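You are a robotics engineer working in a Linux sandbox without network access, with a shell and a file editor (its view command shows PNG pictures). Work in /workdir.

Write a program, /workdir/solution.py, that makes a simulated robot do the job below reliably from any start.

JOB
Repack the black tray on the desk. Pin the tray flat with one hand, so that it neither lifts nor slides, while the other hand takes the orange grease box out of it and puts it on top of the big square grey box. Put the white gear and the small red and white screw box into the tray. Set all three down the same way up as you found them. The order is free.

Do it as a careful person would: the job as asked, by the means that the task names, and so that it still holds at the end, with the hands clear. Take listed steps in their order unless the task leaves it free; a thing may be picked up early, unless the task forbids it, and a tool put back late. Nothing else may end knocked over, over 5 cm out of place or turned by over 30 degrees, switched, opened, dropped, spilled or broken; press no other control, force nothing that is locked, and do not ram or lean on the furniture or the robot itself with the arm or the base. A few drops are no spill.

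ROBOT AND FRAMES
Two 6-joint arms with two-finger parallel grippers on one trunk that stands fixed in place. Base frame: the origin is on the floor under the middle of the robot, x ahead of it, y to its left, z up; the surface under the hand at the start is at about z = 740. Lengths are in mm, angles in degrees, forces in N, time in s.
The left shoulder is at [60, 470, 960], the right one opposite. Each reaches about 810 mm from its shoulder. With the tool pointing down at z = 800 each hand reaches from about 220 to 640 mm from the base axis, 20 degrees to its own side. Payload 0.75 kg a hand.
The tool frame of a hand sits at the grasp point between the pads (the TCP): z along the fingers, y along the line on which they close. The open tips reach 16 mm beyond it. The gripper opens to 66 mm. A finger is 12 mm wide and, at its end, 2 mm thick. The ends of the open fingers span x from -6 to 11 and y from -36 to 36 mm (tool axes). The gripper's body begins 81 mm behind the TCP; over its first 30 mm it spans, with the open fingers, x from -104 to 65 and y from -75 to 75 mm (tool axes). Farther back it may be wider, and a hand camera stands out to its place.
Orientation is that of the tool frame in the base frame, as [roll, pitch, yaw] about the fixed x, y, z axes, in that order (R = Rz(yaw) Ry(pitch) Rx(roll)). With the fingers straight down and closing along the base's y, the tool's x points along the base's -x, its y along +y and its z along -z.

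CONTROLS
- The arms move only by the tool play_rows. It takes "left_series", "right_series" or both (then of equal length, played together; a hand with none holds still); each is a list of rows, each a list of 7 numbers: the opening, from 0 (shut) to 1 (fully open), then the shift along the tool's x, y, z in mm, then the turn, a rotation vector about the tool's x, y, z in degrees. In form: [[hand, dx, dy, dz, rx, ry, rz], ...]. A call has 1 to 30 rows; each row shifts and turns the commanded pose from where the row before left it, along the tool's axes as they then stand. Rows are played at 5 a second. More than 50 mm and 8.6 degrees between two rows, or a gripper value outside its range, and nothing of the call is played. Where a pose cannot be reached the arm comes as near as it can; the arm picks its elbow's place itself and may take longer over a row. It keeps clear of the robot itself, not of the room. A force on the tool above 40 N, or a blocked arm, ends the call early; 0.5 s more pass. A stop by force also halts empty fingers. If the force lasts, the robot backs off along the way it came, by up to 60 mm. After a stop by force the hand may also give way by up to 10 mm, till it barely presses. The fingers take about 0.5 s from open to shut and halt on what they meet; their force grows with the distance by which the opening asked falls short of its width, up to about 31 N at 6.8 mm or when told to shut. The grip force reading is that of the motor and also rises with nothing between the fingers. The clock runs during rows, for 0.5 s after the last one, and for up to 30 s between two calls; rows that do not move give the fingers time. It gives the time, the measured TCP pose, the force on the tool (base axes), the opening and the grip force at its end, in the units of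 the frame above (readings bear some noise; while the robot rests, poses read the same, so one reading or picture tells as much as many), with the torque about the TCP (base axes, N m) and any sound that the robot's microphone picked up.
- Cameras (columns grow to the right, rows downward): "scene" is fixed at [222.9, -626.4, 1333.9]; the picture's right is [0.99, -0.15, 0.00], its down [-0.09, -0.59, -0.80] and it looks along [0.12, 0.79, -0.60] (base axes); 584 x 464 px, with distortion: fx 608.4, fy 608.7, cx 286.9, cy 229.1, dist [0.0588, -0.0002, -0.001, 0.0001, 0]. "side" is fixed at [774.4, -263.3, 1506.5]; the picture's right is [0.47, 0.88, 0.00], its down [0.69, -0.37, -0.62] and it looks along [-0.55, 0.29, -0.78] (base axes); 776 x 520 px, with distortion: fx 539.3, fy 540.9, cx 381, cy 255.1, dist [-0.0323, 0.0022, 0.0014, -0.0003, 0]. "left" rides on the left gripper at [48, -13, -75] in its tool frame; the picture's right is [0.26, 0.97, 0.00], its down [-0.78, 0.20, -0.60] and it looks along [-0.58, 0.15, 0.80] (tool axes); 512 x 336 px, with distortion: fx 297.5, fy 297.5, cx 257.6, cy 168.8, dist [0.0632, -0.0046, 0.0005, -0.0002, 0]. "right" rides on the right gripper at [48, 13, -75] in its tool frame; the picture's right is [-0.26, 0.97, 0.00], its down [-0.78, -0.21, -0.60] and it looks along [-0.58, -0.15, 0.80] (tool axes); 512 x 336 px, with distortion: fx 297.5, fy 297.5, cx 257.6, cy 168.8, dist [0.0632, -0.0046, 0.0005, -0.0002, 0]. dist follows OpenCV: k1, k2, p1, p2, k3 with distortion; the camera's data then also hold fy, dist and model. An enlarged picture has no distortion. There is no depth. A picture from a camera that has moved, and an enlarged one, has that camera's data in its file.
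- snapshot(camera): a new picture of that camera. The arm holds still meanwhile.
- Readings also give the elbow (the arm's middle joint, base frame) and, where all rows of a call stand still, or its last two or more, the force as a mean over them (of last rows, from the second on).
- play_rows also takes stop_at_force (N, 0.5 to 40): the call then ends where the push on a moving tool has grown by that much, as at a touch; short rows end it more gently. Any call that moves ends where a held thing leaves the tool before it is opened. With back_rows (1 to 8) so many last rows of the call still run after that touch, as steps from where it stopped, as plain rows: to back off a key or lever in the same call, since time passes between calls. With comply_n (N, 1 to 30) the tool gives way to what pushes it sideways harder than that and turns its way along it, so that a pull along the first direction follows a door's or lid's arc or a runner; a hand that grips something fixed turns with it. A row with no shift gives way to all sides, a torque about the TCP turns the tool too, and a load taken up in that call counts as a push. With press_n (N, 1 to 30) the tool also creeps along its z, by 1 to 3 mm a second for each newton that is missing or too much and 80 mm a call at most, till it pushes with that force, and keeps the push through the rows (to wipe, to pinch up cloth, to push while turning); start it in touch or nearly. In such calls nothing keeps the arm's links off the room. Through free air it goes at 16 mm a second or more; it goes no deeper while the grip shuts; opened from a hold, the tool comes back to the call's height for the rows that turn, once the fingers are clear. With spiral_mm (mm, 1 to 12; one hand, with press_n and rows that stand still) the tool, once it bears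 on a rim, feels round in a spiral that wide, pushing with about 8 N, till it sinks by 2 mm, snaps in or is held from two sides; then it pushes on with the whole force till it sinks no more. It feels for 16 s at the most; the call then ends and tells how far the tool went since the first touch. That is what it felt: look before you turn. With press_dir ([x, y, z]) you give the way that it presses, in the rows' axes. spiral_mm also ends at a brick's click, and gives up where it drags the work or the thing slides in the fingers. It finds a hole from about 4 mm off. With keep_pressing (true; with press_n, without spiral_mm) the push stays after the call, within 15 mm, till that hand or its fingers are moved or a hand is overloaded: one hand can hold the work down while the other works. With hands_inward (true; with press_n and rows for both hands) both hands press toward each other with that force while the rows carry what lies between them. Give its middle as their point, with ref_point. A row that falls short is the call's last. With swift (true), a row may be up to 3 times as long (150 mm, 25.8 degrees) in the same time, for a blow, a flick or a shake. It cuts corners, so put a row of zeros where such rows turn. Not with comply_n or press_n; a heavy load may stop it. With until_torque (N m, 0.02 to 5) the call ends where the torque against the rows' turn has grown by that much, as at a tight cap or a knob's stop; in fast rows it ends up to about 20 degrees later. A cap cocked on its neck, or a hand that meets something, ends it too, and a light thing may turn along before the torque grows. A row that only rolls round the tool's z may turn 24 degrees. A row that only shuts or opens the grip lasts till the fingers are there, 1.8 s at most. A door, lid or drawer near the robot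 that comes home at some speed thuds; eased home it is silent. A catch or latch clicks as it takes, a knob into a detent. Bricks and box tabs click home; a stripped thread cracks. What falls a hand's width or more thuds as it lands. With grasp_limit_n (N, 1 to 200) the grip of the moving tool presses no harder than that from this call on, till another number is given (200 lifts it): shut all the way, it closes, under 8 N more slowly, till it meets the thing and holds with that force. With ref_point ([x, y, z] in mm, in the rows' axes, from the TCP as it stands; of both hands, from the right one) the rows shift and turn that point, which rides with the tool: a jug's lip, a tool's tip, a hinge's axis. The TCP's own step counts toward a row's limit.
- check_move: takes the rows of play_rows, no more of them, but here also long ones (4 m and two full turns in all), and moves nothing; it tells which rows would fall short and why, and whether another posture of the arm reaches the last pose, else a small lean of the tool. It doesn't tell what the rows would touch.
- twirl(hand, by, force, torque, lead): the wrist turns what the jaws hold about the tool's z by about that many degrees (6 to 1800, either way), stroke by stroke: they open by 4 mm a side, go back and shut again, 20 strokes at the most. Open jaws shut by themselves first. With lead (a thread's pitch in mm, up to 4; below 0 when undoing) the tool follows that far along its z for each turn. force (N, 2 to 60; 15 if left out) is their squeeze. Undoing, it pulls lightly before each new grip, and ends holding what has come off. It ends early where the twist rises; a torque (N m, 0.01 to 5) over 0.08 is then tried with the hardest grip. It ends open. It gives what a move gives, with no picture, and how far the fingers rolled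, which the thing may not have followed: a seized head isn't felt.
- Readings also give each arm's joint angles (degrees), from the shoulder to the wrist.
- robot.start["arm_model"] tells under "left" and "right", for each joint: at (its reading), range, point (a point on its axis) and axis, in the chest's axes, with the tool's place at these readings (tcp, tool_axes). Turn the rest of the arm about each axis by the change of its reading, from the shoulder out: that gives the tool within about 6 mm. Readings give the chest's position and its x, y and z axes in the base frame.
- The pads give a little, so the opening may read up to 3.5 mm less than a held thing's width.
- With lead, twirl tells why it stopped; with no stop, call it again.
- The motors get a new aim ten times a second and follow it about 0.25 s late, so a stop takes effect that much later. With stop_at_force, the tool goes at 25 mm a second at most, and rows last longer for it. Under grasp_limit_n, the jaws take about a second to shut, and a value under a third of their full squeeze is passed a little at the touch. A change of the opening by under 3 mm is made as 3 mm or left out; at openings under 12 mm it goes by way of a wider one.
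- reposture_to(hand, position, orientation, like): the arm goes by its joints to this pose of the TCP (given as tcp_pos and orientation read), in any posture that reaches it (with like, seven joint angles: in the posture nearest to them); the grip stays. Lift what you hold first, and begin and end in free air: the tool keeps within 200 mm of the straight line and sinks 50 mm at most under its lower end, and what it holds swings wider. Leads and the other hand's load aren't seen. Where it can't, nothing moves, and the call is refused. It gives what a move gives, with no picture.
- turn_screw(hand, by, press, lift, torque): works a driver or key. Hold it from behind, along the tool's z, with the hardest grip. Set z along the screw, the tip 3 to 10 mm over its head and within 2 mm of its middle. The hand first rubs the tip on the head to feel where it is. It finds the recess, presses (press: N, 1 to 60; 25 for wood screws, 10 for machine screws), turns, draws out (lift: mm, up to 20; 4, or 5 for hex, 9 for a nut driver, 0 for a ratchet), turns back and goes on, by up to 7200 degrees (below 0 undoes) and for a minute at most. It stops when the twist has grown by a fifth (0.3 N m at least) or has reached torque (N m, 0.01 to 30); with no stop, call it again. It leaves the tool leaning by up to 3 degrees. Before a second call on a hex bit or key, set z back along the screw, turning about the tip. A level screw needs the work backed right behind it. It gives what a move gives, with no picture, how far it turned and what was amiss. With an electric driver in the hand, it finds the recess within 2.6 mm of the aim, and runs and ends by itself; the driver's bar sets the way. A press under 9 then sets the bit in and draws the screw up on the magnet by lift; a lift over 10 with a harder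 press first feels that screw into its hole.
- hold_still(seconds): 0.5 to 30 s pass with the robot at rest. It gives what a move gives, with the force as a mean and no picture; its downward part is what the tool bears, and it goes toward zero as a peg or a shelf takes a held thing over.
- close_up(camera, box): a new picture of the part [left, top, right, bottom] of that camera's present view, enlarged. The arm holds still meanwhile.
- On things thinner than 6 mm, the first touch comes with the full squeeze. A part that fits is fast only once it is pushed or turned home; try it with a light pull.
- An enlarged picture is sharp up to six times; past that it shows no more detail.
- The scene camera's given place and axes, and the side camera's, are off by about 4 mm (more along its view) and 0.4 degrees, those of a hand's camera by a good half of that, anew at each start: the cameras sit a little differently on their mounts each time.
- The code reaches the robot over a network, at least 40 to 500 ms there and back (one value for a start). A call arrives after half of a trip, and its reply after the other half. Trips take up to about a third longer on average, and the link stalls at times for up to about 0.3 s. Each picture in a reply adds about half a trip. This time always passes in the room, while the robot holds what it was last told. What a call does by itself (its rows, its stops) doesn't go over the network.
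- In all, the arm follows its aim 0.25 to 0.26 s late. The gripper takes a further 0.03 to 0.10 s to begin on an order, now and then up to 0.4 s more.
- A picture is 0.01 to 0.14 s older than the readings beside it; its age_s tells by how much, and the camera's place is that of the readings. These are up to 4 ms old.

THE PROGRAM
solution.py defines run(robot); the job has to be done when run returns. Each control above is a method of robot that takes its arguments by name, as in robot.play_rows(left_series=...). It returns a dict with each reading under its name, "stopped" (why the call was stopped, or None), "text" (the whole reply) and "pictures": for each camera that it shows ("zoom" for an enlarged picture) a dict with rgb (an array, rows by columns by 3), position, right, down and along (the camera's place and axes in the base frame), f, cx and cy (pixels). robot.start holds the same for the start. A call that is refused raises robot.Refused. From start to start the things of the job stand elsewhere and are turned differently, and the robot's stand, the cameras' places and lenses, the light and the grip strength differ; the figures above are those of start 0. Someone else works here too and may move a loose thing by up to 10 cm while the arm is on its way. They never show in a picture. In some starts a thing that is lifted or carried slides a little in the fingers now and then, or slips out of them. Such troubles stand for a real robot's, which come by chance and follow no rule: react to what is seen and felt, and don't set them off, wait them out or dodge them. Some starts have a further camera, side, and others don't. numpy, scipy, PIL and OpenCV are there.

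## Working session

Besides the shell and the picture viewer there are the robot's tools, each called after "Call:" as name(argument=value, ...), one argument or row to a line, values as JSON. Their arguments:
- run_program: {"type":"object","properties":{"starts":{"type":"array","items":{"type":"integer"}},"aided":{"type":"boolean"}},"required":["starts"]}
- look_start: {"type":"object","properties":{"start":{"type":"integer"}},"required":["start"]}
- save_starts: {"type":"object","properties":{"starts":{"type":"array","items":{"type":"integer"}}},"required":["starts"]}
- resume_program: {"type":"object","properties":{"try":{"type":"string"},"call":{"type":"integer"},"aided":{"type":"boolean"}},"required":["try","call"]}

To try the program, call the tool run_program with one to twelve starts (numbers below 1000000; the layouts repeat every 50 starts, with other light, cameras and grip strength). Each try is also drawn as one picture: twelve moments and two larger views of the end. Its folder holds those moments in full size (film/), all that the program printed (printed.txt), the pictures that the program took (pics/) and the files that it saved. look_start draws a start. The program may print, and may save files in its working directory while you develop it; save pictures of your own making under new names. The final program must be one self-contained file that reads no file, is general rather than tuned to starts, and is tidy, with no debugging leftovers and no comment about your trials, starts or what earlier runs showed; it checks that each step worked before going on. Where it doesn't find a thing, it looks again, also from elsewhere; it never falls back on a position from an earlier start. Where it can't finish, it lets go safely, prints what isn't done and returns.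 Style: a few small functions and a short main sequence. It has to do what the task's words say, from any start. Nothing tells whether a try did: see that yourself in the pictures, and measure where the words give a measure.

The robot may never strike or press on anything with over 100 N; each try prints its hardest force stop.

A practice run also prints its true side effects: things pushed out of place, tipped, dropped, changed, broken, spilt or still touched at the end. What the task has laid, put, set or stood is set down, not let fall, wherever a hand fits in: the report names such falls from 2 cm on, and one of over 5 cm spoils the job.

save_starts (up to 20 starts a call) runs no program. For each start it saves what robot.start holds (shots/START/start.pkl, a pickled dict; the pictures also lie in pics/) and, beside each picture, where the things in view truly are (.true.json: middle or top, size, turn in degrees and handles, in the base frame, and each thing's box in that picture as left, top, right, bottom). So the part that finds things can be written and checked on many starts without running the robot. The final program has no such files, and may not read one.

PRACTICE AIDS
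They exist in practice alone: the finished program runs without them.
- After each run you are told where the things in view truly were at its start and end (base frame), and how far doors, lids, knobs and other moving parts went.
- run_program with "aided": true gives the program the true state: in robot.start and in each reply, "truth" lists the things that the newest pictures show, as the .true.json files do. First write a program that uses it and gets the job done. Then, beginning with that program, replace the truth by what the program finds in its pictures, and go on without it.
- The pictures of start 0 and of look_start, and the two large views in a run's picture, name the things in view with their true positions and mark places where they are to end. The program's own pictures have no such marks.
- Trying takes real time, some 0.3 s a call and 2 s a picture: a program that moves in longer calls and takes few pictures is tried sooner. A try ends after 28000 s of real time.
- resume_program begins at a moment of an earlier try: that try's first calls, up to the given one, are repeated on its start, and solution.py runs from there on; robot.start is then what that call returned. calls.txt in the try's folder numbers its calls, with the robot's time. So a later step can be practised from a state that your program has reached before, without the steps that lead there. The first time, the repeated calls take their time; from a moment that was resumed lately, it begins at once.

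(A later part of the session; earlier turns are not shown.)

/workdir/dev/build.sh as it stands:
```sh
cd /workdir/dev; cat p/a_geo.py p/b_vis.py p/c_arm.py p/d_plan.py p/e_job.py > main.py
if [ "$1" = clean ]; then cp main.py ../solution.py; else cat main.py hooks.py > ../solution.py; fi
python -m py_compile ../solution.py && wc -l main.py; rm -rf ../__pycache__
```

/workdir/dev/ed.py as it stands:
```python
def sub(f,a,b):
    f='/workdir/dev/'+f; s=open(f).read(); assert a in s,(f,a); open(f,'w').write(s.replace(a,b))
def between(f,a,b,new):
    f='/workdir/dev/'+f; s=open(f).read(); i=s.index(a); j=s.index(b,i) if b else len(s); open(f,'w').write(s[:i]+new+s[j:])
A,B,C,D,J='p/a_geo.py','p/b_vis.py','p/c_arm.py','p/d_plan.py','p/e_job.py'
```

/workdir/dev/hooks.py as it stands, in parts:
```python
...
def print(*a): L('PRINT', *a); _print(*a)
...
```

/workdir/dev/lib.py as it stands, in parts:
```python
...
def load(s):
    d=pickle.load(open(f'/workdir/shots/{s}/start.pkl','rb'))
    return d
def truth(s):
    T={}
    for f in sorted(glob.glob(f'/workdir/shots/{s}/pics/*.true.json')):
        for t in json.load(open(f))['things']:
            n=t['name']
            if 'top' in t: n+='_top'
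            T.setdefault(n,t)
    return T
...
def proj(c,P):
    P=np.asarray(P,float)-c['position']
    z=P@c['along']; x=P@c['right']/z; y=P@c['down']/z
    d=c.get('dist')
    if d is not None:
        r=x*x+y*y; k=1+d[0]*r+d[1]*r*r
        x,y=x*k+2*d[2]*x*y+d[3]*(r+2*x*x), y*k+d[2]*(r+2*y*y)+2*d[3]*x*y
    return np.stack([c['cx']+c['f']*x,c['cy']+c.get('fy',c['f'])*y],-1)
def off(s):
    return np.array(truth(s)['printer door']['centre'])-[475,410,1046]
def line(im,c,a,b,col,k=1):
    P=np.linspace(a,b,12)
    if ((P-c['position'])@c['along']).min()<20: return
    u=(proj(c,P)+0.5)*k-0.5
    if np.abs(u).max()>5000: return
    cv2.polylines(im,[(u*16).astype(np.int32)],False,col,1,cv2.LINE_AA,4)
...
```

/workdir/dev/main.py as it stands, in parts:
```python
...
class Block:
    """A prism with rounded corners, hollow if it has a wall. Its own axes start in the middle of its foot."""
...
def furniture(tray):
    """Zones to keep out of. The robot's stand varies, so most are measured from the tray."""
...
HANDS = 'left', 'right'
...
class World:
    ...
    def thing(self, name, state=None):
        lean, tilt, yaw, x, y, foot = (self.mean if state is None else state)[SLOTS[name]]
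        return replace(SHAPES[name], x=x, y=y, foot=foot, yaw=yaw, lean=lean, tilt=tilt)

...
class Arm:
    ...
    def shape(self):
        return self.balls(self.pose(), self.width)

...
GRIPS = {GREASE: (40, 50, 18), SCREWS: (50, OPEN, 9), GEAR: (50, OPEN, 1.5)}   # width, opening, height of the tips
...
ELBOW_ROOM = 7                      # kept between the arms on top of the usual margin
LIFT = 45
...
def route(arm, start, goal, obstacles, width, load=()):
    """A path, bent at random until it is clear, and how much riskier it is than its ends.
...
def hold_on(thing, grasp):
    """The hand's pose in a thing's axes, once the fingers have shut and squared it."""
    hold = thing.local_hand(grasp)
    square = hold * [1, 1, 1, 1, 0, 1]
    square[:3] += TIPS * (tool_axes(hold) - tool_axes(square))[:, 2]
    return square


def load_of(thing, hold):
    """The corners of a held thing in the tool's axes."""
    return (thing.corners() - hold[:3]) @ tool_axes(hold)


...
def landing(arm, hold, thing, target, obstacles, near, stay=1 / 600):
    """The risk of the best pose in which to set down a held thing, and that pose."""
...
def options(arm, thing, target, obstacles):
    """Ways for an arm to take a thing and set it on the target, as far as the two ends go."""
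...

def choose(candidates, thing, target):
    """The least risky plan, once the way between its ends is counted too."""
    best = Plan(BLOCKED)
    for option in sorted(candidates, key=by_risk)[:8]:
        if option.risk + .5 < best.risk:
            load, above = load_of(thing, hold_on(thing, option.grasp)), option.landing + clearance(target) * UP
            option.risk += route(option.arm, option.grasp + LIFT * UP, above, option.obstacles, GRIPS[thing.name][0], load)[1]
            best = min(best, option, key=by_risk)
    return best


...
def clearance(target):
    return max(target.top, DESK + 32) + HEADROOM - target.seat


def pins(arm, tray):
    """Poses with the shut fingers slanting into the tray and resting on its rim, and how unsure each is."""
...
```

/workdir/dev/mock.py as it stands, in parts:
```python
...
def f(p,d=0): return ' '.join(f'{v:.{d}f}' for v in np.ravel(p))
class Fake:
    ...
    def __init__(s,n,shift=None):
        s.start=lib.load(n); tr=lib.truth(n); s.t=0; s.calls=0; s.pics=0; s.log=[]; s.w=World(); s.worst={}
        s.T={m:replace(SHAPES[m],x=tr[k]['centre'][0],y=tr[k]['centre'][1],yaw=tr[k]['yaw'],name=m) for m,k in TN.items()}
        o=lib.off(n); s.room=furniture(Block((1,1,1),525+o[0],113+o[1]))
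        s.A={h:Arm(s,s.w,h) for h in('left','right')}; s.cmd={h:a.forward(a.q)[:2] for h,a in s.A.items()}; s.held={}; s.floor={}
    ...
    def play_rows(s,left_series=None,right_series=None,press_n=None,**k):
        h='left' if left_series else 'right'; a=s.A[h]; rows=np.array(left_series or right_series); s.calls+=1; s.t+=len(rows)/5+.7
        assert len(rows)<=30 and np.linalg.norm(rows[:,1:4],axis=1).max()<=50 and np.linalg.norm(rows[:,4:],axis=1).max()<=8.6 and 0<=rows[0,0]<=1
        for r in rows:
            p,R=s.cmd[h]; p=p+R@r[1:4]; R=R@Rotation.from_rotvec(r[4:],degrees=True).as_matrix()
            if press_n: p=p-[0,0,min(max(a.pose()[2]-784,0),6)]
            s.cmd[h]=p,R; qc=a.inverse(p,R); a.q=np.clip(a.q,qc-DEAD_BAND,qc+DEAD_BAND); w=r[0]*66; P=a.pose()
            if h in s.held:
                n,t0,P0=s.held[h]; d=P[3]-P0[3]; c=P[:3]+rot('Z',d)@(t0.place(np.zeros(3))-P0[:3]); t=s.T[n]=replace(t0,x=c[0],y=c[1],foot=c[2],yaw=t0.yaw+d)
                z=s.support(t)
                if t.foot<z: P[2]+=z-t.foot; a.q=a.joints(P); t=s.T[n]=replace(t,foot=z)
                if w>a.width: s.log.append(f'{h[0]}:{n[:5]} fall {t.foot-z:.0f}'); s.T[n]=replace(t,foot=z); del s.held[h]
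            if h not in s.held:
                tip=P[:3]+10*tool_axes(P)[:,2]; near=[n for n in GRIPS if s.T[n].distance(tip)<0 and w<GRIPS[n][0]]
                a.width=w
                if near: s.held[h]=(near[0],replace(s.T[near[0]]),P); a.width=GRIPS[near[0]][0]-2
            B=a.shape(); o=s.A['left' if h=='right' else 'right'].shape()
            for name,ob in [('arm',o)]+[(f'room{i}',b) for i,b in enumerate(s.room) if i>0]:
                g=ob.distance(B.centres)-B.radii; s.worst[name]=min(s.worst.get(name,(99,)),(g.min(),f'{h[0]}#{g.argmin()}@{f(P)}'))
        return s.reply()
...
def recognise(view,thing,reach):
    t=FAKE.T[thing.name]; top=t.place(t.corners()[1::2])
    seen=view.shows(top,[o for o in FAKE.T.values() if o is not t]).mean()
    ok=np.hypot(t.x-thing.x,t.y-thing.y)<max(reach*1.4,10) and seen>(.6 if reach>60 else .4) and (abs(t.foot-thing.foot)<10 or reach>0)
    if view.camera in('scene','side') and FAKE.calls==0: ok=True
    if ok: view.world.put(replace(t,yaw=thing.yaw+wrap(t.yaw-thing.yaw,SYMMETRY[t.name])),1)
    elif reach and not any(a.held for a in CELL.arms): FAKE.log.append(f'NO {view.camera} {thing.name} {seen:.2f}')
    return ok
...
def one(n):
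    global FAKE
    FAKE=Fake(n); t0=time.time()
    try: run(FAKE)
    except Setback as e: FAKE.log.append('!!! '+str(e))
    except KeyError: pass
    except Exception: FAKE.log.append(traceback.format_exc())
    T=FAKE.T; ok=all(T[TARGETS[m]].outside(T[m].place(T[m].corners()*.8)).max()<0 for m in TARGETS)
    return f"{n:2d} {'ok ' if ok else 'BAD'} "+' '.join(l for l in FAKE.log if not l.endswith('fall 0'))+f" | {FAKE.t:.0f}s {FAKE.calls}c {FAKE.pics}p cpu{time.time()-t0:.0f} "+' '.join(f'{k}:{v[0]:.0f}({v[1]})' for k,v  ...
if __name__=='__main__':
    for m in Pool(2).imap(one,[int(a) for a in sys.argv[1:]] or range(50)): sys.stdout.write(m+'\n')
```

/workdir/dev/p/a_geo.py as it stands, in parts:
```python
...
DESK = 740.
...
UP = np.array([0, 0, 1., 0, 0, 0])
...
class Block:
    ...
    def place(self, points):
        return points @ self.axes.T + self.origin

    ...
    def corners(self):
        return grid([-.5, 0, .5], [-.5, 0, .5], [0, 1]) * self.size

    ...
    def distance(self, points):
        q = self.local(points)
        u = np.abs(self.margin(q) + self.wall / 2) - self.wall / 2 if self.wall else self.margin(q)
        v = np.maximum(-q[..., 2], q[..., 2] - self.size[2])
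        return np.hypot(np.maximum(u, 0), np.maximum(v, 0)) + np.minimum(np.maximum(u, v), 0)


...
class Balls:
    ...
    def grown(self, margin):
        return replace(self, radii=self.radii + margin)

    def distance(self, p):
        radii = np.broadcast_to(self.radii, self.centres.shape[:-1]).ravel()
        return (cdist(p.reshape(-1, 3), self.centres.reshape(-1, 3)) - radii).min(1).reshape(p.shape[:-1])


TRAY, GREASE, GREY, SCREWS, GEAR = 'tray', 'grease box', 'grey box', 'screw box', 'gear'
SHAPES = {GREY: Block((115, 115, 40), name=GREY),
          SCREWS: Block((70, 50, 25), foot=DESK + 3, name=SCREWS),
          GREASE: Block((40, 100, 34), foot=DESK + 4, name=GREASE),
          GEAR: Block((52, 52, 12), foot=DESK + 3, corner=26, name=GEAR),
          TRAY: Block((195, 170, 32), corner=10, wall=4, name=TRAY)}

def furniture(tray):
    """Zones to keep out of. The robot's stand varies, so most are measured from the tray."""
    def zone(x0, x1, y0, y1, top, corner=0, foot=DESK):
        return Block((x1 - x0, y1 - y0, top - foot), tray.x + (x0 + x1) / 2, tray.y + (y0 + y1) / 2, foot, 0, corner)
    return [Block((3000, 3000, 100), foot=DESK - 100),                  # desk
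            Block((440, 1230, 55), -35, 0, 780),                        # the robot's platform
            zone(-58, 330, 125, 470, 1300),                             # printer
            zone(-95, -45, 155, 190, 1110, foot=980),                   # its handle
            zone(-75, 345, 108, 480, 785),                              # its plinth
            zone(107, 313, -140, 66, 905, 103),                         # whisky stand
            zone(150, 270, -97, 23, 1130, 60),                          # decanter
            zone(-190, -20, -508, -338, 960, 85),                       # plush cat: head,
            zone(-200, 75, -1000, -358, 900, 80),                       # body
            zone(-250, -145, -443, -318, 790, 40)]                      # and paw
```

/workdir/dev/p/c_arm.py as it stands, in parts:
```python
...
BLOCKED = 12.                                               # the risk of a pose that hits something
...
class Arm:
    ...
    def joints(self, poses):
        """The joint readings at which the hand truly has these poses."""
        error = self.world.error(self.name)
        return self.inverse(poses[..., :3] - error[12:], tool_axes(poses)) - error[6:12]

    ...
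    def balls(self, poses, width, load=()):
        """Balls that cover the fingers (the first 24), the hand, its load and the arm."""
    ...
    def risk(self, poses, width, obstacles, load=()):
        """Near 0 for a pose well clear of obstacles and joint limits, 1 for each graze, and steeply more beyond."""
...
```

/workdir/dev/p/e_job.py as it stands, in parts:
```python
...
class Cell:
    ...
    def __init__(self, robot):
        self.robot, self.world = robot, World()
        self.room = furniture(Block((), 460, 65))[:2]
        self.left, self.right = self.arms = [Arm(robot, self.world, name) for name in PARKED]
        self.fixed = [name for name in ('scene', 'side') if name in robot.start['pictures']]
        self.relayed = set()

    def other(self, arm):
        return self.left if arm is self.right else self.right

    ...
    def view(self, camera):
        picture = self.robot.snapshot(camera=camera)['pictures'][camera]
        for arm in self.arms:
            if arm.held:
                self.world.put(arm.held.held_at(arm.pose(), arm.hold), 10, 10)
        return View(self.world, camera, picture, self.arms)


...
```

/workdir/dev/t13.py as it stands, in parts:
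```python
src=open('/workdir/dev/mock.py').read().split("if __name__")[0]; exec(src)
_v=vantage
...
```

View /workdir/dev/v.png

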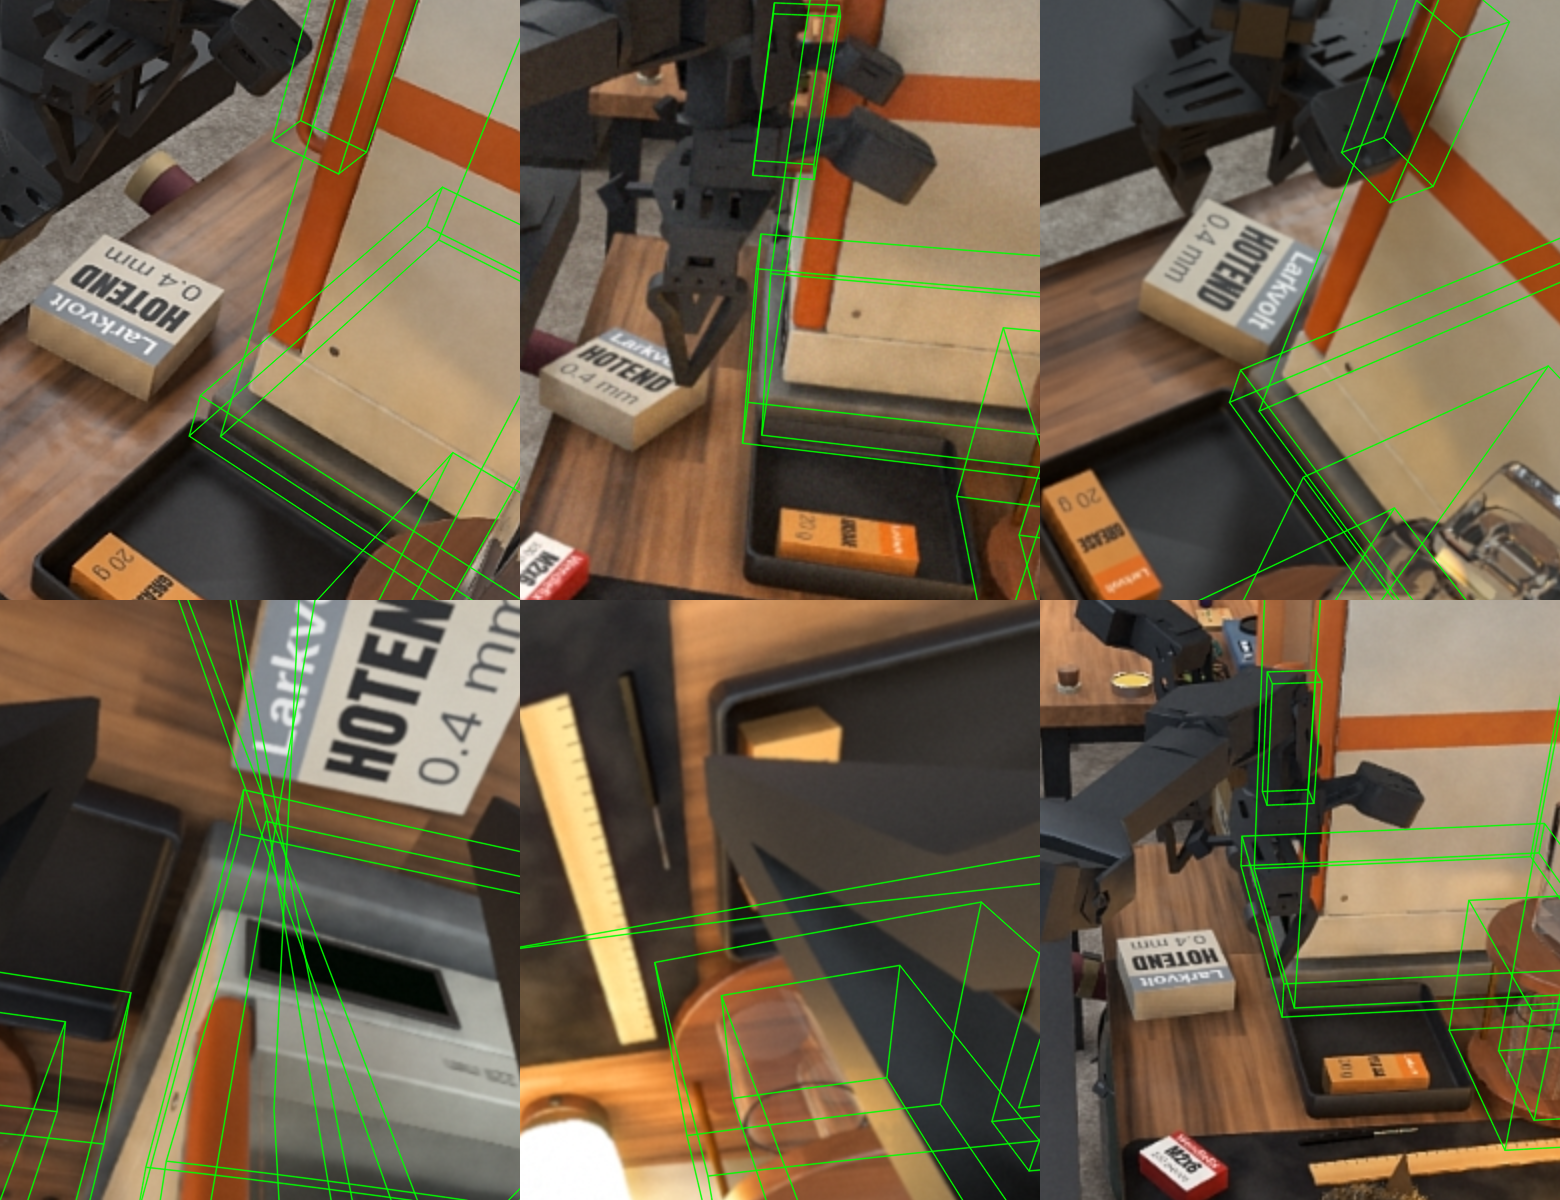

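```bash
cd /workdir/dev; export OMP_NUM_THREADS=1 OPENBLAS_NUM_THREADS=1; cat > t_pin.py <<'EOF'
src=open('/workdir/dev/mock.py').read().split("if __name__")[0]; exec(src)
W=lambda *a: sys.stdout.write(' '.join(map(str,a))+'\n')
def parts(arm,pose,width,obs):
    b=arm.balls(pose,width); out=[]
    for i,o in enumerate(obs):
        g=o.distance(b.centres)-b.radii
        if g.min()<15: out.append(f'{o.name or i}:{g.min():.0f}#{g.argmin()}')
    return ' '.join(out)+' q '+f(arm.joints(pose))
def plan_pinned(taker,pinner,thing,target,tray,obstacles):
    W({t.name:f([t.x-tray.x,t.y-tray.y,t.yaw]) for t in obstacles+[thing] if t.name})
    poses, risks = pins(pinner, tray)
    around = replace(thing, size=np.add(thing.size, [10, 10, 0]))
    obs=[other for other in obstacles if other.name != TRAY] + [around]
    risks += pinner.risk(poses - 10 * UP, 0, obs)
    order = np.argsort(risks)[:min(np.sum(risks < BLOCKED / 2), 400)]; W(np.sum(risks < BLOCKED / 2),'pins')
    poses, risks = poses[order], risks[order] + pinner.risk(poses[order] + LIFT * UP, 0, obstacles) / 2
    arms = [pinner.balls(pose, 0).grown(ELBOW_ROOM) for pose in poses]
    free = sorted(options(taker, thing, target, obstacles), key=by_risk)
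    ends = np.array([[option.grasp, option.grasp + LIFT * UP, option.landing] for option in free]).reshape(-1, 3, 6)
    promise = risks + [(taker.risk(ends, GRIPS[thing.name][1], [arm]).clip(0, [BLOCKED, 6, 3]).sum(1)
                        + [option.risk for option in free]).min(initial=BLOCKED * 9) for arm in arms]
    W('free',[(round(o.risk,1),f(o.grasp[3:]),f(o.landing[:4])) for o in free[:4]])
    for k in np.argsort(promise)[:10]:
        o=min(options(taker, thing, target, obstacles + [arms[k]]),key=by_risk,default=None)
        r=route(taker,o.grasp+LIFT*UP,o.landing+clearance(target)*UP,o.obstacles,40,load_of(thing,hold_on(thing,o.grasp)))[1] if o else -1
        W(f'  {promise[k]:.1f} own {risks[k]:.1f}',f(poses[k][:2]-[tray.x,tray.y]),f(poses[k][3:]),parts(pinner,poses[k]-10*UP,0,obs),'| opt',o and round(o.risk,1),o and f(o.grasp[3:]),o and f(o.landing[:4]),f'route {r:.1f}')
    c=np.where(np.linalg.norm(poses[:,:2]-[tray.x-83,tray.y-88],axis=1)<12)[0]; W(' corner:',len(c))
    for k in c[np.argsort(promise[c])[:3]]: W(f'  {promise[k]:.1f} own {risks[k]:.1f}',f(poses[k][:2]-[tray.x,tray.y]),f(poses[k][3:]),parts(pinner,poses[k]-10*UP,0,obs))
    raise KeyError
for n in map(int,sys.argv[1:]): W(n); one(n)
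EOF
python t_pin.py 10 28 22 2
```

```text
10
{'grey box': '-176 162 30', 'screw box': '-224 -157 -1', 'gear': '-131 -205 1', 'tray': '0 0 -90', 'grease box': '-10 -62 -90'}
818 pins
free [(np.float64(1.6), '-180 0 -14', '313 275 815 -105'), (np.float64(1.6), '-180 0 -7', '312 280 815 -195'), (np.float64(1.6), '0 0 14', '313 275 815 75'), (np.float64(1.7), '-180 0 -21', '313 273 815 -105')]
  3.9 own 1.8 -77 12 130 -60 0 0:5#29 q 66 62 64 -99 22 23 | opt 1.9 -0 0 7 313 277 815 75 route 16.2
  3.9 own 1.7 -79 -5 20 0 60 0:14#36 q 70 67 55 -78 43 105 | opt 1.9 -0 0 7 313 277 815 75 route 48.4
  4.0 own 2.0 -79 -26 159 -49 -41 0:8#29 grease box:8#7 q 69 62 64 -84 41 -8 | opt 1.9 -0 0 7 313 277 815 75 route 1.1
  4.1 own 2.1 -77 33 130 -60 0 0:5#29 q 67 66 55 -87 23 11 | opt 1.9 0 0 7 308 289 815 -60 route 19.2
  4.1 own 2.2 -83 -85 46 -26 56 0:15#36 grease box:4#0 q 65 51 90 -116 33 109 | opt 1.8 0 0 7 311 267 815 75 route 0.4
  4.2 own 1.9 -77 33 -99 49 -41 0:8#24 q 67 66 55 -87 23 -139 | opt 2.1 -0 0 14 316 285 815 75 route 27.5
  4.2 own 1.3 -68 34 172 -42 -31  q 65 68 45 -45 27 -61 | opt 2.7 -0 0 7 313 277 815 75 route 41.8
  4.2 own 2.0 -79 -5 159 -49 -41 0:8#29 q 70 67 55 -78 43 -15 | opt 1.9 -0 0 7 313 277 815 75 route 2.2
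  4.2 own 2.0 -79 -67 4 26 56 grease box:-2#0 q 68 56 78 -94 40 154 | opt 1.9 -0 0 7 313 277 815 75 route 0.1
  4.2 own 2.1 -86 -26 20 0 60 grease box:14#4 q 70 62 65 -84 42 112 | opt 1.9 -0 0 7 313 277 815 75 route 17.6
 corner: 28
  4.1 own 2.2 -83 -85 46 -26 56 0:15#36 grease box:4#0 q 65 51 90 -116 33 109
  4.3 own 1.9 -85 -88 -0 23 46 grease box:5#1 q 66 50 82 -78 34 139
  4.4 own 1.9 -85 -88 68 -42 31 grease box:6#0 q 66 50 82 -78 34 49
28
{'grey box': '-170 148 -3', 'screw box': '-185 -172 -8', 'gear': '-59 -265 3', 'tray': '0 0 87', 'grease box': '-13 -62 87'}
803 pins
free [(np.float64(1.5), '-183 -0 -7', '296 265 815 -138'), (np.float64(1.6), '-183 0 -14', '294 263 815 -138'), (np.float64(1.6), '-183 0 0', '297 266 814 -138'), (np.float64(1.7), '-3 0 14', '294 269 815 -48')]
  3.4 own 1.4 -78 -0 107 -50 0  q 71 67 47 -57 48 -2 | opt 2.0 -3 0 14 297 260 815 -93 route 30.1
  3.4 own 1.3 -71 -0 107 -50 0  q 71 68 46 -57 48 -3 | opt 2.0 -3 -0 7 296 267 815 -48 route 26.5
  3.6 own 1.2 -67 37 127 -50 0  q 68 68 45 -50 31 -24 | opt 2.3 -3 -0 7 296 267 815 -48 route 50.6
  3.7 own 1.4 -74 38 127 -50 0  q 68 67 47 -51 31 -22 | opt 2.2 -3 -0 7 296 267 815 -48 route 37.4
  3.7 own 1.0 -75 17 127 -50 0  q 68 62 57 -59 27 -13 | opt 2.3 -3 0 0 290 273 814 -48 route 27.6
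  3.7 own 1.6 -76 16 176 -49 -41 0:8#29 q 69 62 64 -94 27 -9 | opt 1.9 -183 0 0 297 266 814 -138 route 10.5
  3.8 own 0.8 -68 17 127 -50 0  q 67 63 56 -58 27 -15 | opt 2.5 -3 0 0 290 273 814 -48 route 13.8
  3.8 own 1.8 -76 16 127 -60 0 0:5#29 q 69 62 64 -94 27 21 | opt 1.8 -3 -0 7 296 267 815 -48 route 1.8
  3.8 own 1.7 -69 16 176 -49 -41 0:6#29 q 68 63 63 -94 27 -9 | opt 2.0 -183 0 0 304 273 814 -138 route 15.0
  3.9 own 1.0 -75 17 169 -42 -31  q 68 62 57 -59 27 -43 | opt 2.3 -183 0 7 297 258 815 -93 route 27.6
 corner: 25
  4.3 own 2.0 -89 -83 -3 23 46 grease box:5#1 q 70 50 82 -75 39 141
  4.3 own 2.0 -89 -83 65 -42 31 grease box:7#0 q 70 50 82 -75 39 51
  4.3 own 2.1 -86 -87 75 -42 31 grease box:4#2 q 67 47 89 -88 29 55
22
{'grey box': '-196 157 7', 'screw box': '-217 -175 -56', 'gear': '-213 -263 -8', 'tray': '0 0 -90', 'grease box': '-10 -62 -90'}
888 pins
free [(np.float64(1.6), '-180 0 -14', '292 271 815 -128'), (np.float64(1.6), '-180 0 -7', '293 272 815 -128'), (np.float64(1.6), '0 0 14', '292 271 815 52'), (np.float64(1.7), '-0 0 21', '290 269 815 52')]
  3.7 own 1.3 -78 -4 110 -50 0  q 69 66 49 -57 43 -5 | opt 1.9 -0 0 7 292 275 815 -38 route 1.4
  3.7 own 1.2 -71 -4 110 -50 0  q 68 67 47 -57 43 -6 | opt 1.9 -0 0 7 292 275 815 -38 route 17.0
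  3.9 own 1.8 -77 12 130 -60 0 0:5#29 q 66 62 64 -99 22 23 | opt 1.9 -0 0 7 293 272 815 52 route 1.8
  3.9 own 1.7 -79 -5 20 0 60 0:14#36 q 70 67 55 -78 43 105 | opt 1.9 -0 0 7 293 272 815 52 route 6.0
  3.9 own 2.0 -83 -85 46 -26 56 0:15#36 grease box:4#0 q 65 51 90 -116 33 109 | opt 1.8 0 0 14 292 271 815 52 route 0.2
  4.0 own 2.2 -84 -92 56 -26 56 grease box:6#0 q 61 48 96 -140 29 124 | opt 1.7 0 0 14 292 271 815 52 route 0.1
  4.0 own 2.0 -79 -26 159 -49 -41 0:8#29 grease box:8#7 q 69 62 64 -84 41 -8 | opt 1.9 -0 0 7 293 272 815 52 route 21.1
  4.0 own 2.1 -83 -85 30 0 60 0:14#36 grease box:3#0 q 65 51 90 -116 33 139 | opt 1.8 0 0 14 292 271 815 52 route 0.2
  4.1 own 2.1 -77 33 130 -60 0 0:5#29 q 67 66 55 -87 23 11 | opt 1.9 0 0 7 285 281 815 -38 route 1.4
  4.1 own 1.4 -75 34 130 -50 0  q 66 67 47 -47 27 -29 | opt 2.1 -0 0 7 292 275 815 -38 route 36.7
 corner: 43
  3.9 own 2.0 -83 -85 46 -26 56 0:15#36 grease box:4#0 q 65 51 90 -116 33 109
  4.0 own 2.2 -84 -92 56 -26 56 grease box:6#0 q 61 48 96 -140 29 124
  4.0 own 2.1 -83 -85 30 0 60 0:14#36 grease box:3#0 q 65 51 90 -116 33 139
2
{'grey box': '-168 94 12', 'screw box': '-214 -174 66', 'gear': '-126 -201 0', 'tray': '0 0 -90', 'grease box': '-10 -62 -90'}
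799 pins
free [(np.float64(1.5), '-180 0 -14', '320 208 815 -123'), (np.float64(1.5), '-180 0 -7', '321 209 815 -123'), (np.float64(1.5), '0 0 14', '319 213 815 -33'), (np.float64(1.6), '-180 0 -21', '319 206 815 -123')]
  4.0 own 2.2 -86 -88 20 0 60 grease box:5#0 q 68 53 85 -99 40 130 | opt 1.7 0 0 14 319 213 815 -33 route 0.0
  4.1 own 2.3 -83 -85 30 0 60 0:14#36 grease box:3#0 q 65 51 90 -116 33 139 | opt 1.7 0 0 14 319 213 815 -33 route 0.0
  4.1 own 2.0 -79 -67 36 -26 56 0:15#36 grease box:-1#0 q 68 56 78 -94 40 94 | opt 1.8 -0 0 7 320 212 815 -33 route 0.0
  4.2 own 2.2 -86 -67 36 -26 56 grease box:6#0 q 69 55 79 -94 41 95 | opt 1.7 -0 0 7 320 212 815 -33 route 0.1
  4.2 own 2.0 -85 -88 -0 23 46 grease box:5#1 q 66 50 82 -78 34 139 | opt 1.8 -0 0 7 320 212 815 -33 route 0.0
  4.2 own 2.1 -79 -46 36 -26 56 0:15#36 grease box:-1#0 q 69 59 71 -89 41 88 | opt 1.9 -0 0 7 320 212 815 -33 route 0.0
  4.2 own 2.2 -86 -46 36 -26 56 grease box:6#0 q 69 58 72 -89 41 89 | opt 1.8 -0 0 7 320 212 815 -33 route 0.2
  4.2 own 2.2 -86 -67 20 0 60 grease box:5#0 q 69 55 79 -94 41 125 | opt 1.8 -0 0 7 320 212 815 -33 route 0.0
  4.2 own 2.3 -83 -78 30 0 60 0:12#36 grease box:3#0 q 65 52 88 -114 33 138 | opt 1.7 0 0 14 319 213 815 -33 route 0.0
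  4.3 own 2.2 -86 -26 20 0 60 grease box:14#4 q 70 62 65 -84 42 112 | opt 1.8 -0 0 7 320 212 815 -33 route 0.6
 corner: 43
  4.0 own 2.2 -86 -88 20 0 60 grease box:5#0 q 68 53 85 -99 40 130
  4.1 own 2.3 -83 -85 30 0 60 0:14#36 grease box:3#0 q 65 51 90 -116 33 139
  4.2 own 2.0 -85 -88 -0 23 46 grease box:5#1 q 66 50 82 -78 34 139
```

```bash
cd /workdir/dev; python - <<'EOF'
import lib
for n in (1,13,33):
    print(n,lib.off(n))
    for k,t in lib.truth(n).items():
        if 'centre' in t and abs(t['centre'][1])<650 and t['centre'][0]<900 and (n==1 or t['centre'][0]>600 and t['centre'][1]>-100): print('  ',k,t['centre'],t.get('size'),t.get('foot_top_z'))
EOF
cat > t_room.py <<'EOF'
import lib,cv2,numpy as np,sys
exec(open('main.py').read())
ims=[]
for n,cam in [(22,'side'),(10,'side'),(28,'side'),(22,'scene'),(24,'scene'),(8,'right')]:
    s=lib.load(n); c=s['pictures'][cam]; o=lib.off(n); im=cv2.resize(c['rgb'][:,:,::-1].copy(),None,fx=2,fy=2)
    for b in furniture(Block((1,1,1),540+o[0],117+o[1]))[5:7]:
        for z in (b.foot,b.top):
            P=[b.origin+[b.corner*np.cos(a),b.corner*np.sin(a),z-b.foot] for a in np.linspace(0,2*np.pi,30)]
            for p,q in zip(P,P[1:]): lib.line(im,c,p,q,(0,255,0),2)
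    u=lib.proj(c,[700+o[0],80+o[1],860])*2; x=int(np.clip(u[0]-260,0,im.shape[1]-520)); y=int(np.clip(u[1]-250,0,im.shape[0]-500))
    ims.append(im[y:y+500,x:x+520])
cv2.imwrite('v.png',np.vstack([np.hstack(ims[:3]),np.hstack(ims[3:])]))
EOF
python t_room.py
```

```text
1 [0. 0. 0.]
   tool tray [540.0, 117.0, 756.0] [195.0, 170.0, 32.0] [740.0, 772.0]
   grease box [530.0, 55.0, 761.0] [40.0, 100.0, 34.0] [744.0, 778.0]
   hotend box [353.0, 102.0, 760.0] [115.0, 115.0, 40.0] [740.0, 780.0]
   printed gear [357.0, -111.0, 753.0] [50.0, 50.0, 20.0] [743.0, 763.0]
   screw box [377.0, -27.0, 755.0] [70.0, 50.0, 25.0] [743.0, 768.0]
   bodkin [500.0, -14.0, 747.0] [121.0, 8.0, 9.0] [743.0, 752.0]
   printer door [475.0, 410.0, 1046.0] None None
   ruler [580.0, -55.0, 745.0] [28.0, 270.0, 4.0] [743.0, 747.0]
   desk vise crank [660.0, -324.0, 933.0] None None
   desk vise cam lever [676.0, -357.0, 904.0] None None
   decanter [735.0, 76.0, 999.0] [96.0, 96.0, 195.0] [901.0, 1098.0]
   build plate [644.0, 425.0, 916.0] [220.0, 239.0, 3.0] [915.0, 918.0]
   whisky glass [699.0, 46.0, 799.0] [74.0, 70.0, 85.0] [756.0, 842.0]
   plush cat [437.0, -561.0, 853.0] [713.0, 321.0, 213.0] [747.0, 960.0]
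   whisky stand [735.0, 76.0, 822.0] [196.0, 191.0, 160.0] [740.0, 903.0]
13 [0. 0. 0.]
   build plate [644.0, 425.0, 916.0] [220.0, 239.0, 3.0] [915.0, 918.0]
   printer heated bed [677.0, 425.0, 908.0] None None
   decanter [735.0, 76.0, 999.0] [96.0, 96.0, 195.0] [901.0, 1098.0]
   filament tube [650.0, 218.0, 1297.0] None None
33 [0. 0. 0.]
   build plate [644.0, 425.0, 916.0] [220.0, 239.0, 3.0] [915.0, 918.0]
   printer heated bed [677.0, 425.0, 908.0] None None
   decanter [735.0, 76.0, 999.0] [96.0, 96.0, 195.0] [901.0, 1098.0]
```

View /workdir/dev/v.png

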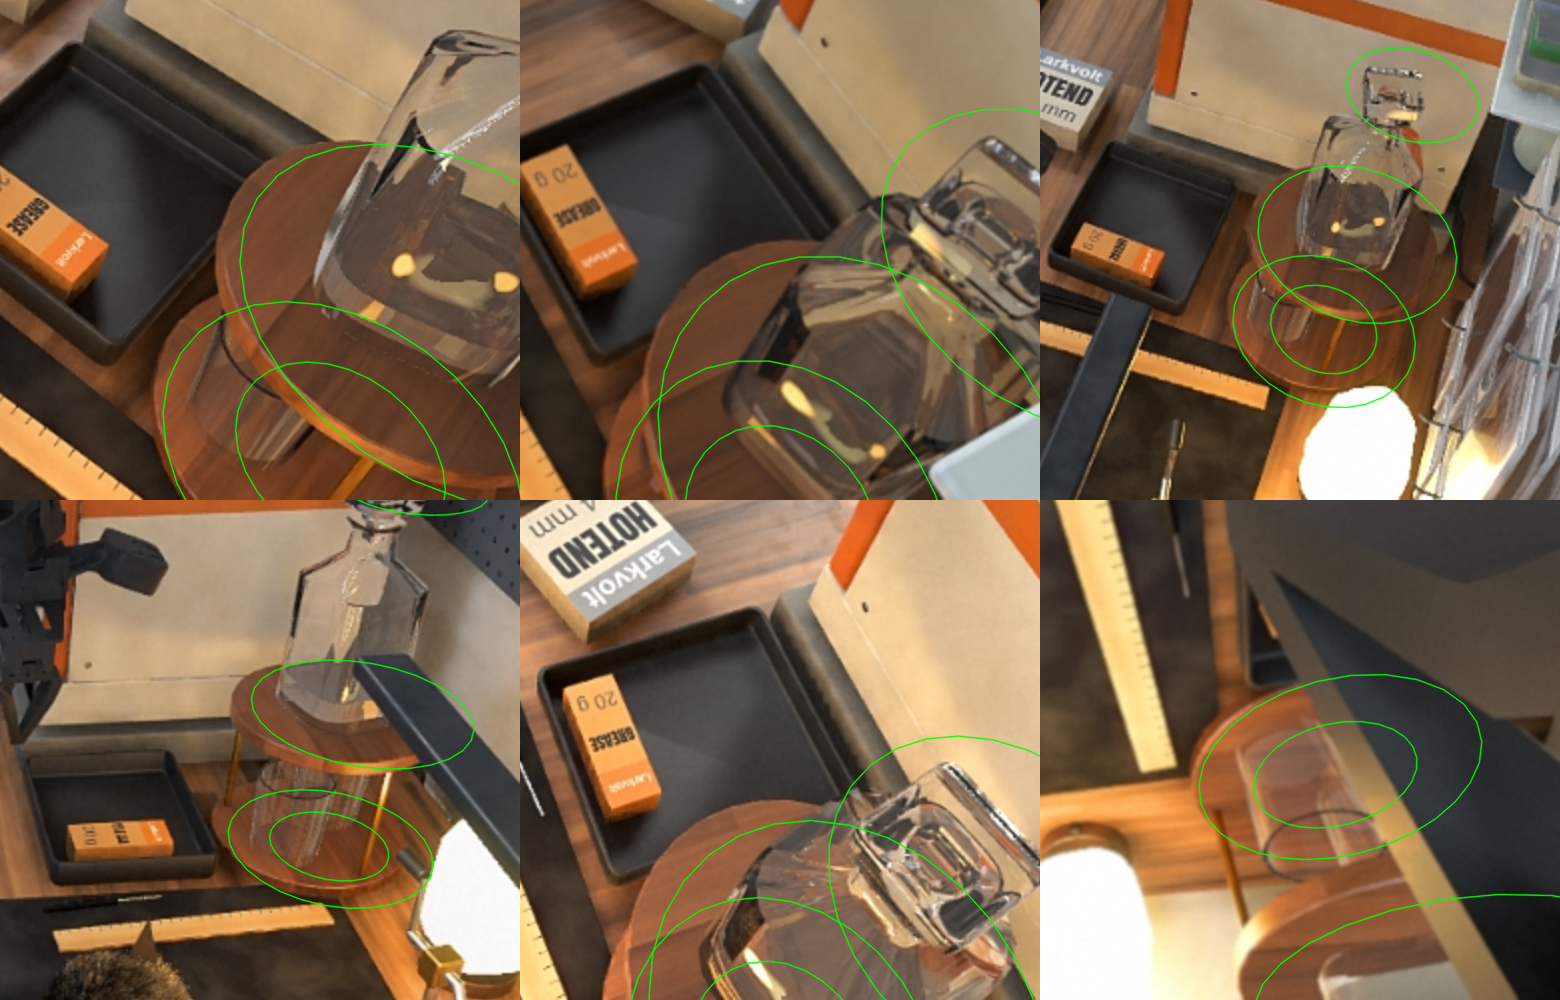

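```bash
cd /workdir/dev; export OMP_NUM_THREADS=1 OPENBLAS_NUM_THREADS=1; cat > e1.py <<'EOF'
from ed import *
between(A,'def furniture(tray):',None,
'''def furniture(tray):
    """Zones to keep out of. The robot's stand varies, so most are measured from the middle of the tray's far wall."""
    x, y = tray.place(tray.corners())[:, 0].max(), tray.y

    def zone(x0, x1, y0, y1, top, corner=0, foot=DESK):
        return Block((x1 - x0, y1 - y0, top - foot), x + (x0 + x1) / 2, y + (y0 + y1) / 2, foot, 0, corner)
    return [Block((3000, 3000, 100), foot=DESK - 100),                  # desk
            Block((440, 1230, 55), -35, 0, 780),                        # the robot's platform
            zone(-146, 245, 123, 470, 1300),                            # printer
            zone(-188, -130, 150, 190, 1110, foot=980),                 # its handle
            zone(-165, 260, 106, 480, 785),                             # its plinth
            zone(10, 210, -141, 59, 905, 100),                          # whisky stand
            zone(45, 175, -106, 24, 1130, 65),                          # decanter
            zone(-290, -120, -512, -342, 960, 85),                      # plush cat: head,
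            zone(-300, -25, -1000, -362, 900, 80),                      # body
            zone(-350, -245, -447, -322, 790, 40)]                      # and paw
''')
sub(J,"furniture(Block((), 460, 65))[:2]","furniture(SHAPES[TRAY])[:2]")
sub(D,'''    free = sorted(options(taker, thing, target, obstacles), key=by_risk)
    ends = np.array([[option.grasp, option.grasp + LIFT * UP, option.landing] for option in free]).reshape(-1, 3, 6)
    promise = risks + [(taker.risk(ends, GRIPS[thing.name][1], [arm]).clip(0, [BLOCKED, 6, 3]).sum(1)
                        + [option.risk for option in free]).min(initial=BLOCKED * 9) for arm in arms]
''','''    free = list(options(taker, thing, target, obstacles))
    stages = np.array([[option.grasp, *carriage(option, thing, target)[0][::9], option.landing] for option in free]).reshape(-1, 7, 6)
    promise = risks + [(taker.risk(stages, GRIPS[thing.name][1], [arm]).clip(0, [BLOCKED, 6, 1, 1, 1, 1, 3]).sum(1)
                        + [option.risk for option in free]).min(initial=BLOCKED * 9) for arm in arms]
''')
sub(D,'''            load, above = load_of(thing, hold_on(thing, option.grasp)), option.landing + clearance(target) * UP
            option.risk += route(option.arm, option.grasp + LIFT * UP, above, option.obstacles, GRIPS[thing.name][0], load)[1]
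''','''            option.risk += carriage(option, thing, target)[1]
''')
sub(D,'''def choose(candidates''','''def carriage(option, thing, target):
    """The route from above a plan's grasp to above its landing."""
    return route(option.arm, option.grasp + LIFT * UP, option.landing + clearance(target) * UP, option.obstacles,
                 GRIPS[thing.name][0], load_of(thing, hold_on(thing, option.grasp)))


def choose(candidates''')
sub('mock.py',"furniture(Block((1,1,1),525+o[0],113+o[1]))","furniture(Block((0,0,0),625+o[0],117+o[1]))")
sub('mock.py',"            for name,ob in [('arm',o)]","            for name,ob in [('arm',o)]*(s.calls>2)")
sub('mock.py',"enumerate(s.room) if i>0]","enumerate(s.room) if i>0 and s.calls>2]")
sub('mock.py',"if v[0]<3)","if v[0]<6)")
sub('mock.py',"elif reach and not any","elif reach and view.camera in HANDS and not any")
EOF
python e1.py; sh build.sh; timeout 570 python mock.py | cut -c1-300
```

```text
1093 main.py
 0 ok  | l 5.7 [-0 -5 28]>16 pin[-79 -26 159 -49 -41] | l 1.4 [-38 0 21]>15 | r 1.0 [94 0 0]>120 | l 2.4 [-60 0 21]>-75 | 182s 86c 24p cpu9 
 1 ok  | l 4.6 [-0 0 21]>-6 pin[-80 -96 19 49 41] | l 1.5 [-108 0 14]>30 | l 2.3 [-48 0 21]>-60 | 145s 67c 18p cpu7 
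 2 ok  | l 4.0 [0 0 14]>-33 pin[-86 -88 20 0 60] | l 1.5 [66 0 -14]>-90 | l 2.1 [-60 -0 21]>-60 | 147s 67c 19p cpu8 
 3 ok  | l 4.7 [0 0 14]>-1 pin[-75 -97 202 -42 -31] | l 1.2 [-5 0 14]>30 | l 2.5 [-77 0 21]>-60 | 149s 68c 18p cpu8 
 4 ok  | l 4.1 [-0 0 14]>79 pin[-83 -85 14 26 56] | l 1.5 [-87 0 0]>-90 | l 2.1 [-61 0 28]>-60 | 144s 68c 18p cpu8 
 5 ok  | l 5.9 [0 -5 21]>22 pin[-79 -5 -70 60 0] | r 0.7 [36 0 0]>120 | l 1.3 [-60 0 21]>15 | r 1.0 [71 0 0]>90 | l 2.4 [-60 0 21]>-75 | 238s 108c 28p cpu15 room2:4(l#29@483 105 847 -8 -3 21)
 6 ok  | l 4.2 [0 0 14]>-39 pin[-84 -92 -1 49 41] | l 2.5 [-4 0 -14]>-90 | l 2.6 [-50 0 35]>-45 | 156s 69c 19p cpu8 
 7 ok  | l 4.5 [-0 0 14]>-42 pin[-82 -92 -102 42 -31] | l 1.4 [-72 0 21]>30 | r 1.2 [65 0 -7]>90 | l 1.7 [-60 0 7]>-75 | 192s 88c 23p cpu9 
 8 ok  | l 3.9 [0 0 14]>14 pin[-84 -92 40 0 60] | l 1.5 [-112 0 21]>30 | l 2.7 [-139 0 21]>-60 | 147s 67c 18p cpu7 
 9 ok  | l 5.3 [0 -5 21]>10 pin[-83 -85 46 -26 56] NO right grey box 0.33 | r 0.6 [29 0 -7]>-60 | l 1.3 [-60 0 21]>15 | r 1.1 [54 0 0]>90 | l 2.4 [-60 0 21]>-75 | 221s 106c 28p cpu9 
10 ok  | l 4.4 [0 0 14]>75 pin[-83 -85 46 -26 56] | l 1.4 [-1 0 -14]>-90 | l 2.1 [-59 0 21]>-60 | 152s 69c 19p cpu9 
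11 ok  | l 3.9 [0 0 14]>-19 pin[-83 -85 30 0 60] | l 1.5 [-57 0 -7]>-135 | l 2.6 [-98 0 28]>-60 | 143s 68c 19p cpu7 
12 ok  | l 4.3 [0 0 14]>58 pin[-84 -92 40 0 60] | l 1.4 [-102 0 21]>30 | r 1.1 [119 0 -7]>150 | l 1.7 [-60 0 14]>-75 | 191s 86c 23p cpu8 
13 ok  | l 4.8 [-181 -15 -7]>-174 pin[-41 -82 -21 50 0] | l 1.7 [-105 0 14]>29 | l 2.2 [-69 0 21]>-61 | 147s 67c 18p cpu7 room2:5(l#24@538 183 778 -181 -15 -7)
14 ok  | l 4.8 [-0 0 14]>-49 pin[-82 -92 -102 42 -31] | l 1.4 [53 0 -14]>-90 | r 1.5 [26 0 -21]>-30 | l 1.6 [-60 0 7]>-90 | 197s 88c 24p cpu9 
15 ok  | l 4.0 [0 0 14]>41 pin[-83 -85 30 0 60] | l 1.9 [-48 0 14]>30 | l 2.6 [-78 0 28]>-60 | 152s 69c 18p cpu9 
16 ok  | l 4.8 [-0 0 14]>-22 pin[-82 -92 -102 42 -31] | l 1.4 [27 -0 14]>30 | l 2.6 [-114 0 28]>-45 | 153s 68c 18p cpu8 
17 ok  | l 4.4 [0 0 14]>90 pin[-83 -85 30 0 60] | r 0.8 [5 0 -7]>-60 | l 1.2 [-60 0 21]>30 | l 1.8 [-55 0 21]>-60 | 181s 86c 23p cpu9 
18 ok  | l 5.0 [-0 0 28]>49 pin[63 -95 -82 42 -31] | l 1.6 [-24 0 28]>15 | r 1.2 [58 0 0]>90 | r 2.7 [90 0 28]>75 | 177s 84c 23p cpu7 
19 ok  | l 4.0 [0 0 14]>-11 pin[-84 -92 56 -26 56] | l 1.6 [-8 0 -7]>-90 | r 1.2 [42 0 -7]>60 | l 1.6 [-30 -0 14]>-60 | 181s 85c 23p cpu8 
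20 ok  | l 4.7 [0 0 14]>-30 pin[-84 -92 24 26 56] | l 1.2 [-37 0 -7]>-90 | l 2.2 [95 0 -21]>120 | 152s 68c 18p cpu7 
21 ok  | l 4.4 [0 0 14]>62 pin[-83 -78 14 26 56] | l 1.1 [14 0 -14]>-90 | l 2.2 [100 0 -21]>120 NO left grey box 0.33 | 161s 71c 20p cpu9 
22 ok  | l 3.9 [0 0 14]>52 pin[-83 -85 30 0 60] | l 1.7 [-56 0 7]>30 | l 2.7 [-98 0 28]>-60 | 148s 68c 19p cpu11 
23 ok  | l 4.1 [-0 0 14]>-37 pin[-85 -88 -0 23 46] | l 1.5 [-7 0 -14]>-90 | r 1.1 [189 0 7]>210 | l 1.8 [-90 0 7]>-90 | 183s 86c 24p cpu9 
24 ok  | l 4.0 [0 0 14]>-73 pin[-83 -85 14 26 56] | l 1.3 [-2 0 -14]>-90 | l 2.3 [98 0 -21]>120 | 157s 70c 18p cpu8 
25 ok  | l 4.9 [-0 0 28]>44 pin[63 -95 -82 42 -31] | l 1.6 [-66 0 21]>15 | r 1.0 [55 0 7]>90 | r 2.7 [90 0 28]>75 | 176s 85c 23p cpu7 
26 ok  NO left grease box 0.33 | l 4.1 [0 0 14]>73 pin[-86 -88 4 26 56] | l 1.4 [-99 0 21]>30 | r 1.2 [46 0 -14]>-0 | l 1.5 [-30 0 14]>-60 | 188s 86c 23p cpu13 
27 ok  | l 5.4 [91 -20 7]>41 pin[-61 -72 1 50 0] | l 1.5 [-19 0 7]>16 | l 2.6 [-95 0 28]>-44 | 143s 67c 19p cpu7 
28 ok  | l 4.0 [-3 -0 7]>-48 pin[-89 -83 -3 23 46] | l 1.4 [-8 0 7]>27 | r 1.1 [63 0 -7]>90 | l 1.9 [60 0 -14]>117 | 194s 86c 23p cpu9 
29 ok  | l 4.1 [-180 0 0]>-178 pin[-83 -85 14 26 56] | l 1.1 [26 0 -14]>-90 | l 2.1 [-46 0 21]>-60 | 148s 68c 19p cpu8 
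30 ok  | l 3.7 [-3 0 14]>-18 pin[-88 -88 37 0 60] | l 2.0 [-203 -0 -7]>-138 | l 2.1 [-71 0 28]>-48 | 141s 66c 18p cpu8 
31 ok  | l 4.4 [-180 0 0]>-174 pin[-82 -91 20 23 46] | l 1.0 [5 0 -14]>-90 | l 2.1 [-51 0 28]>-60 | 140s 67c 18p cpu7 
32 ok  | l 5.6 [0 -10 21]>56 pin[-75 -97 22 42 31] | l 1.4 [-85 0 28]>15 | r 1.1 [60 0 -7]>0 | l 2.1 [60 0 -21]>120 | 193s 87c 24p cpu10 
33 ok  | l 2.3 [-91 0 7]>-118 pin[-48 -71 53 26 56] | l 1.6 [-121 0 0]>-91 | l 2.8 [-51 0 35]>-31 | 133s 66c 19p cpu8 
34 ok  | l 5.0 [-0 0 28]>28 pin[63 -95 -82 42 -31] | l 1.8 [-73 0 21]>15 | r 2.3 [53 0 7]>90 | r 2.7 [90 -0 28]>75 | 177s 85c 23p cpu7 
35 ok  | l 3.8 [0 0 14]>42 pin[-83 -85 46 -26 56] | r 1.2 [178 0 7]>120 | l 1.2 [-60 0 21]>30 | l 2.5 [-58 0 28]>-60 | 185s 87c 23p cpu8 
36 ok  | l 4.5 [-0 0 21]>16 pin[-80 -96 19 49 41] | l 1.4 [-11 0 21]>30 | l 2.3 [-61 0 28]>-60 | 142s 66c 18p cpu7 
37 ok  | l 5.1 [0 -5 14]>-6 pin[-75 -97 22 42 31] | l 1.8 [5 0 28]>30 | r 1.3 [49 0 -7]>-90 | l 2.8 [90 0 -7]>105 | 198s 88c 23p cpu9 
38 ok  | l 5.0 [0 0 14]>-44 pin[-80 -96 9 49 41] | l 1.6 [-68 0 -7]>-90 | l 2.1 [-50 0 28]>-60 | 149s 68c 18p cpu7 
39 ok  | l 4.6 [-184 -15 -7]>-198 pin[-69 -73 -106 42 -31] | r 0.8 [35 0 -14]>-60 | l 1.3 [-60 0 14]>26 | r 1.4 [34 0 -21]>-30 | l 1.9 [60 0 -14]>116 | 244s 108c 28p cpu10 
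40 ok  | l 4.2 [0 0 14]>68 pin[-84 -92 56 -26 56] | l 1.4 [-79 0 21]>30 | r 1.1 [74 0 -7]>90 | l 1.7 [-60 0 14]>-75 | 189s 87c 23p cpu8 
41 ok  | l 4.8 [0 0 14]>-68 pin[-86 -88 20 0 60] | l 1.3 [-96 0 21]>30 | r 1.1 [54 0 0]>90 | l 1.7 [-60 0 14]>-75 | 186s 86c 23p cpu8 
42 ok  | l 4.5 [-180 0 -7]>-180 pin[-76 -99 70 0 60] | l 1.4 [-97 0 14]>30 | r 1.2 [57 0 -7]>90 | l 2.1 [-90 0 7]>-90 | 186s 87c 23p cpu9 
43 ok  | l 3.8 [0 0 14]>15 pin[-83 -85 30 0 60] | r 2.0 [113 0 14]>120 | l 1.2 [-60 0 21]>30 | l 1.8 [-53 0 14]>-60 | 179s 86c 23p cpu9 
44 ok  | l 4.0 [3 0 14]>-18 pin[-80 -92 3 23 46] | l 1.2 [34 0 -14]>-87 | l 2.4 [-60 0 28]>-42 | 144s 67c 18p cpu7 
45 ok  | l 4.4 [-0 0 14]>38 pin[-85 -88 -0 23 46] | l 1.5 [32 0 -14]>-90 | l 2.2 [-57 0 21]>-60 | 147s 67c 19p cpu12 
46 ok  | l 3.8 [0 0 14]>34 pin[-84 -92 56 -26 56] | r 2.5 [97 8 14]>120 | l 1.2 [-60 0 21]>30 | l 2.5 [-60 0 28]>-60 | 178s 86c 23p cpu9 
47 ok  | l 5.8 [-89 20 7]>-121 pin[-66 -72 -19 50 0] | l 1.7 [-98 0 21]>16 | r 1.1 [75 0 7]>120 | r 3.4 [90 0 21]>76 | 174s 85c 23p cpu7 
48 ok  | l 4.8 [0 0 14]>-2 pin[-75 -97 202 -42 -31] | l 1.2 [-57 0 21]>30 | l 2.2 [-70 0 21]>-60 | 150s 69c 18p cpu7 
49 ok  | l 3.8 [0 0 14]>-37 pin[-83 -85 46 -26 56] | l 2.3 [-91 0 7]>30 | l 2.5 [-74 0 28]>-45 | 145s 68c 18p cpu8 
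```

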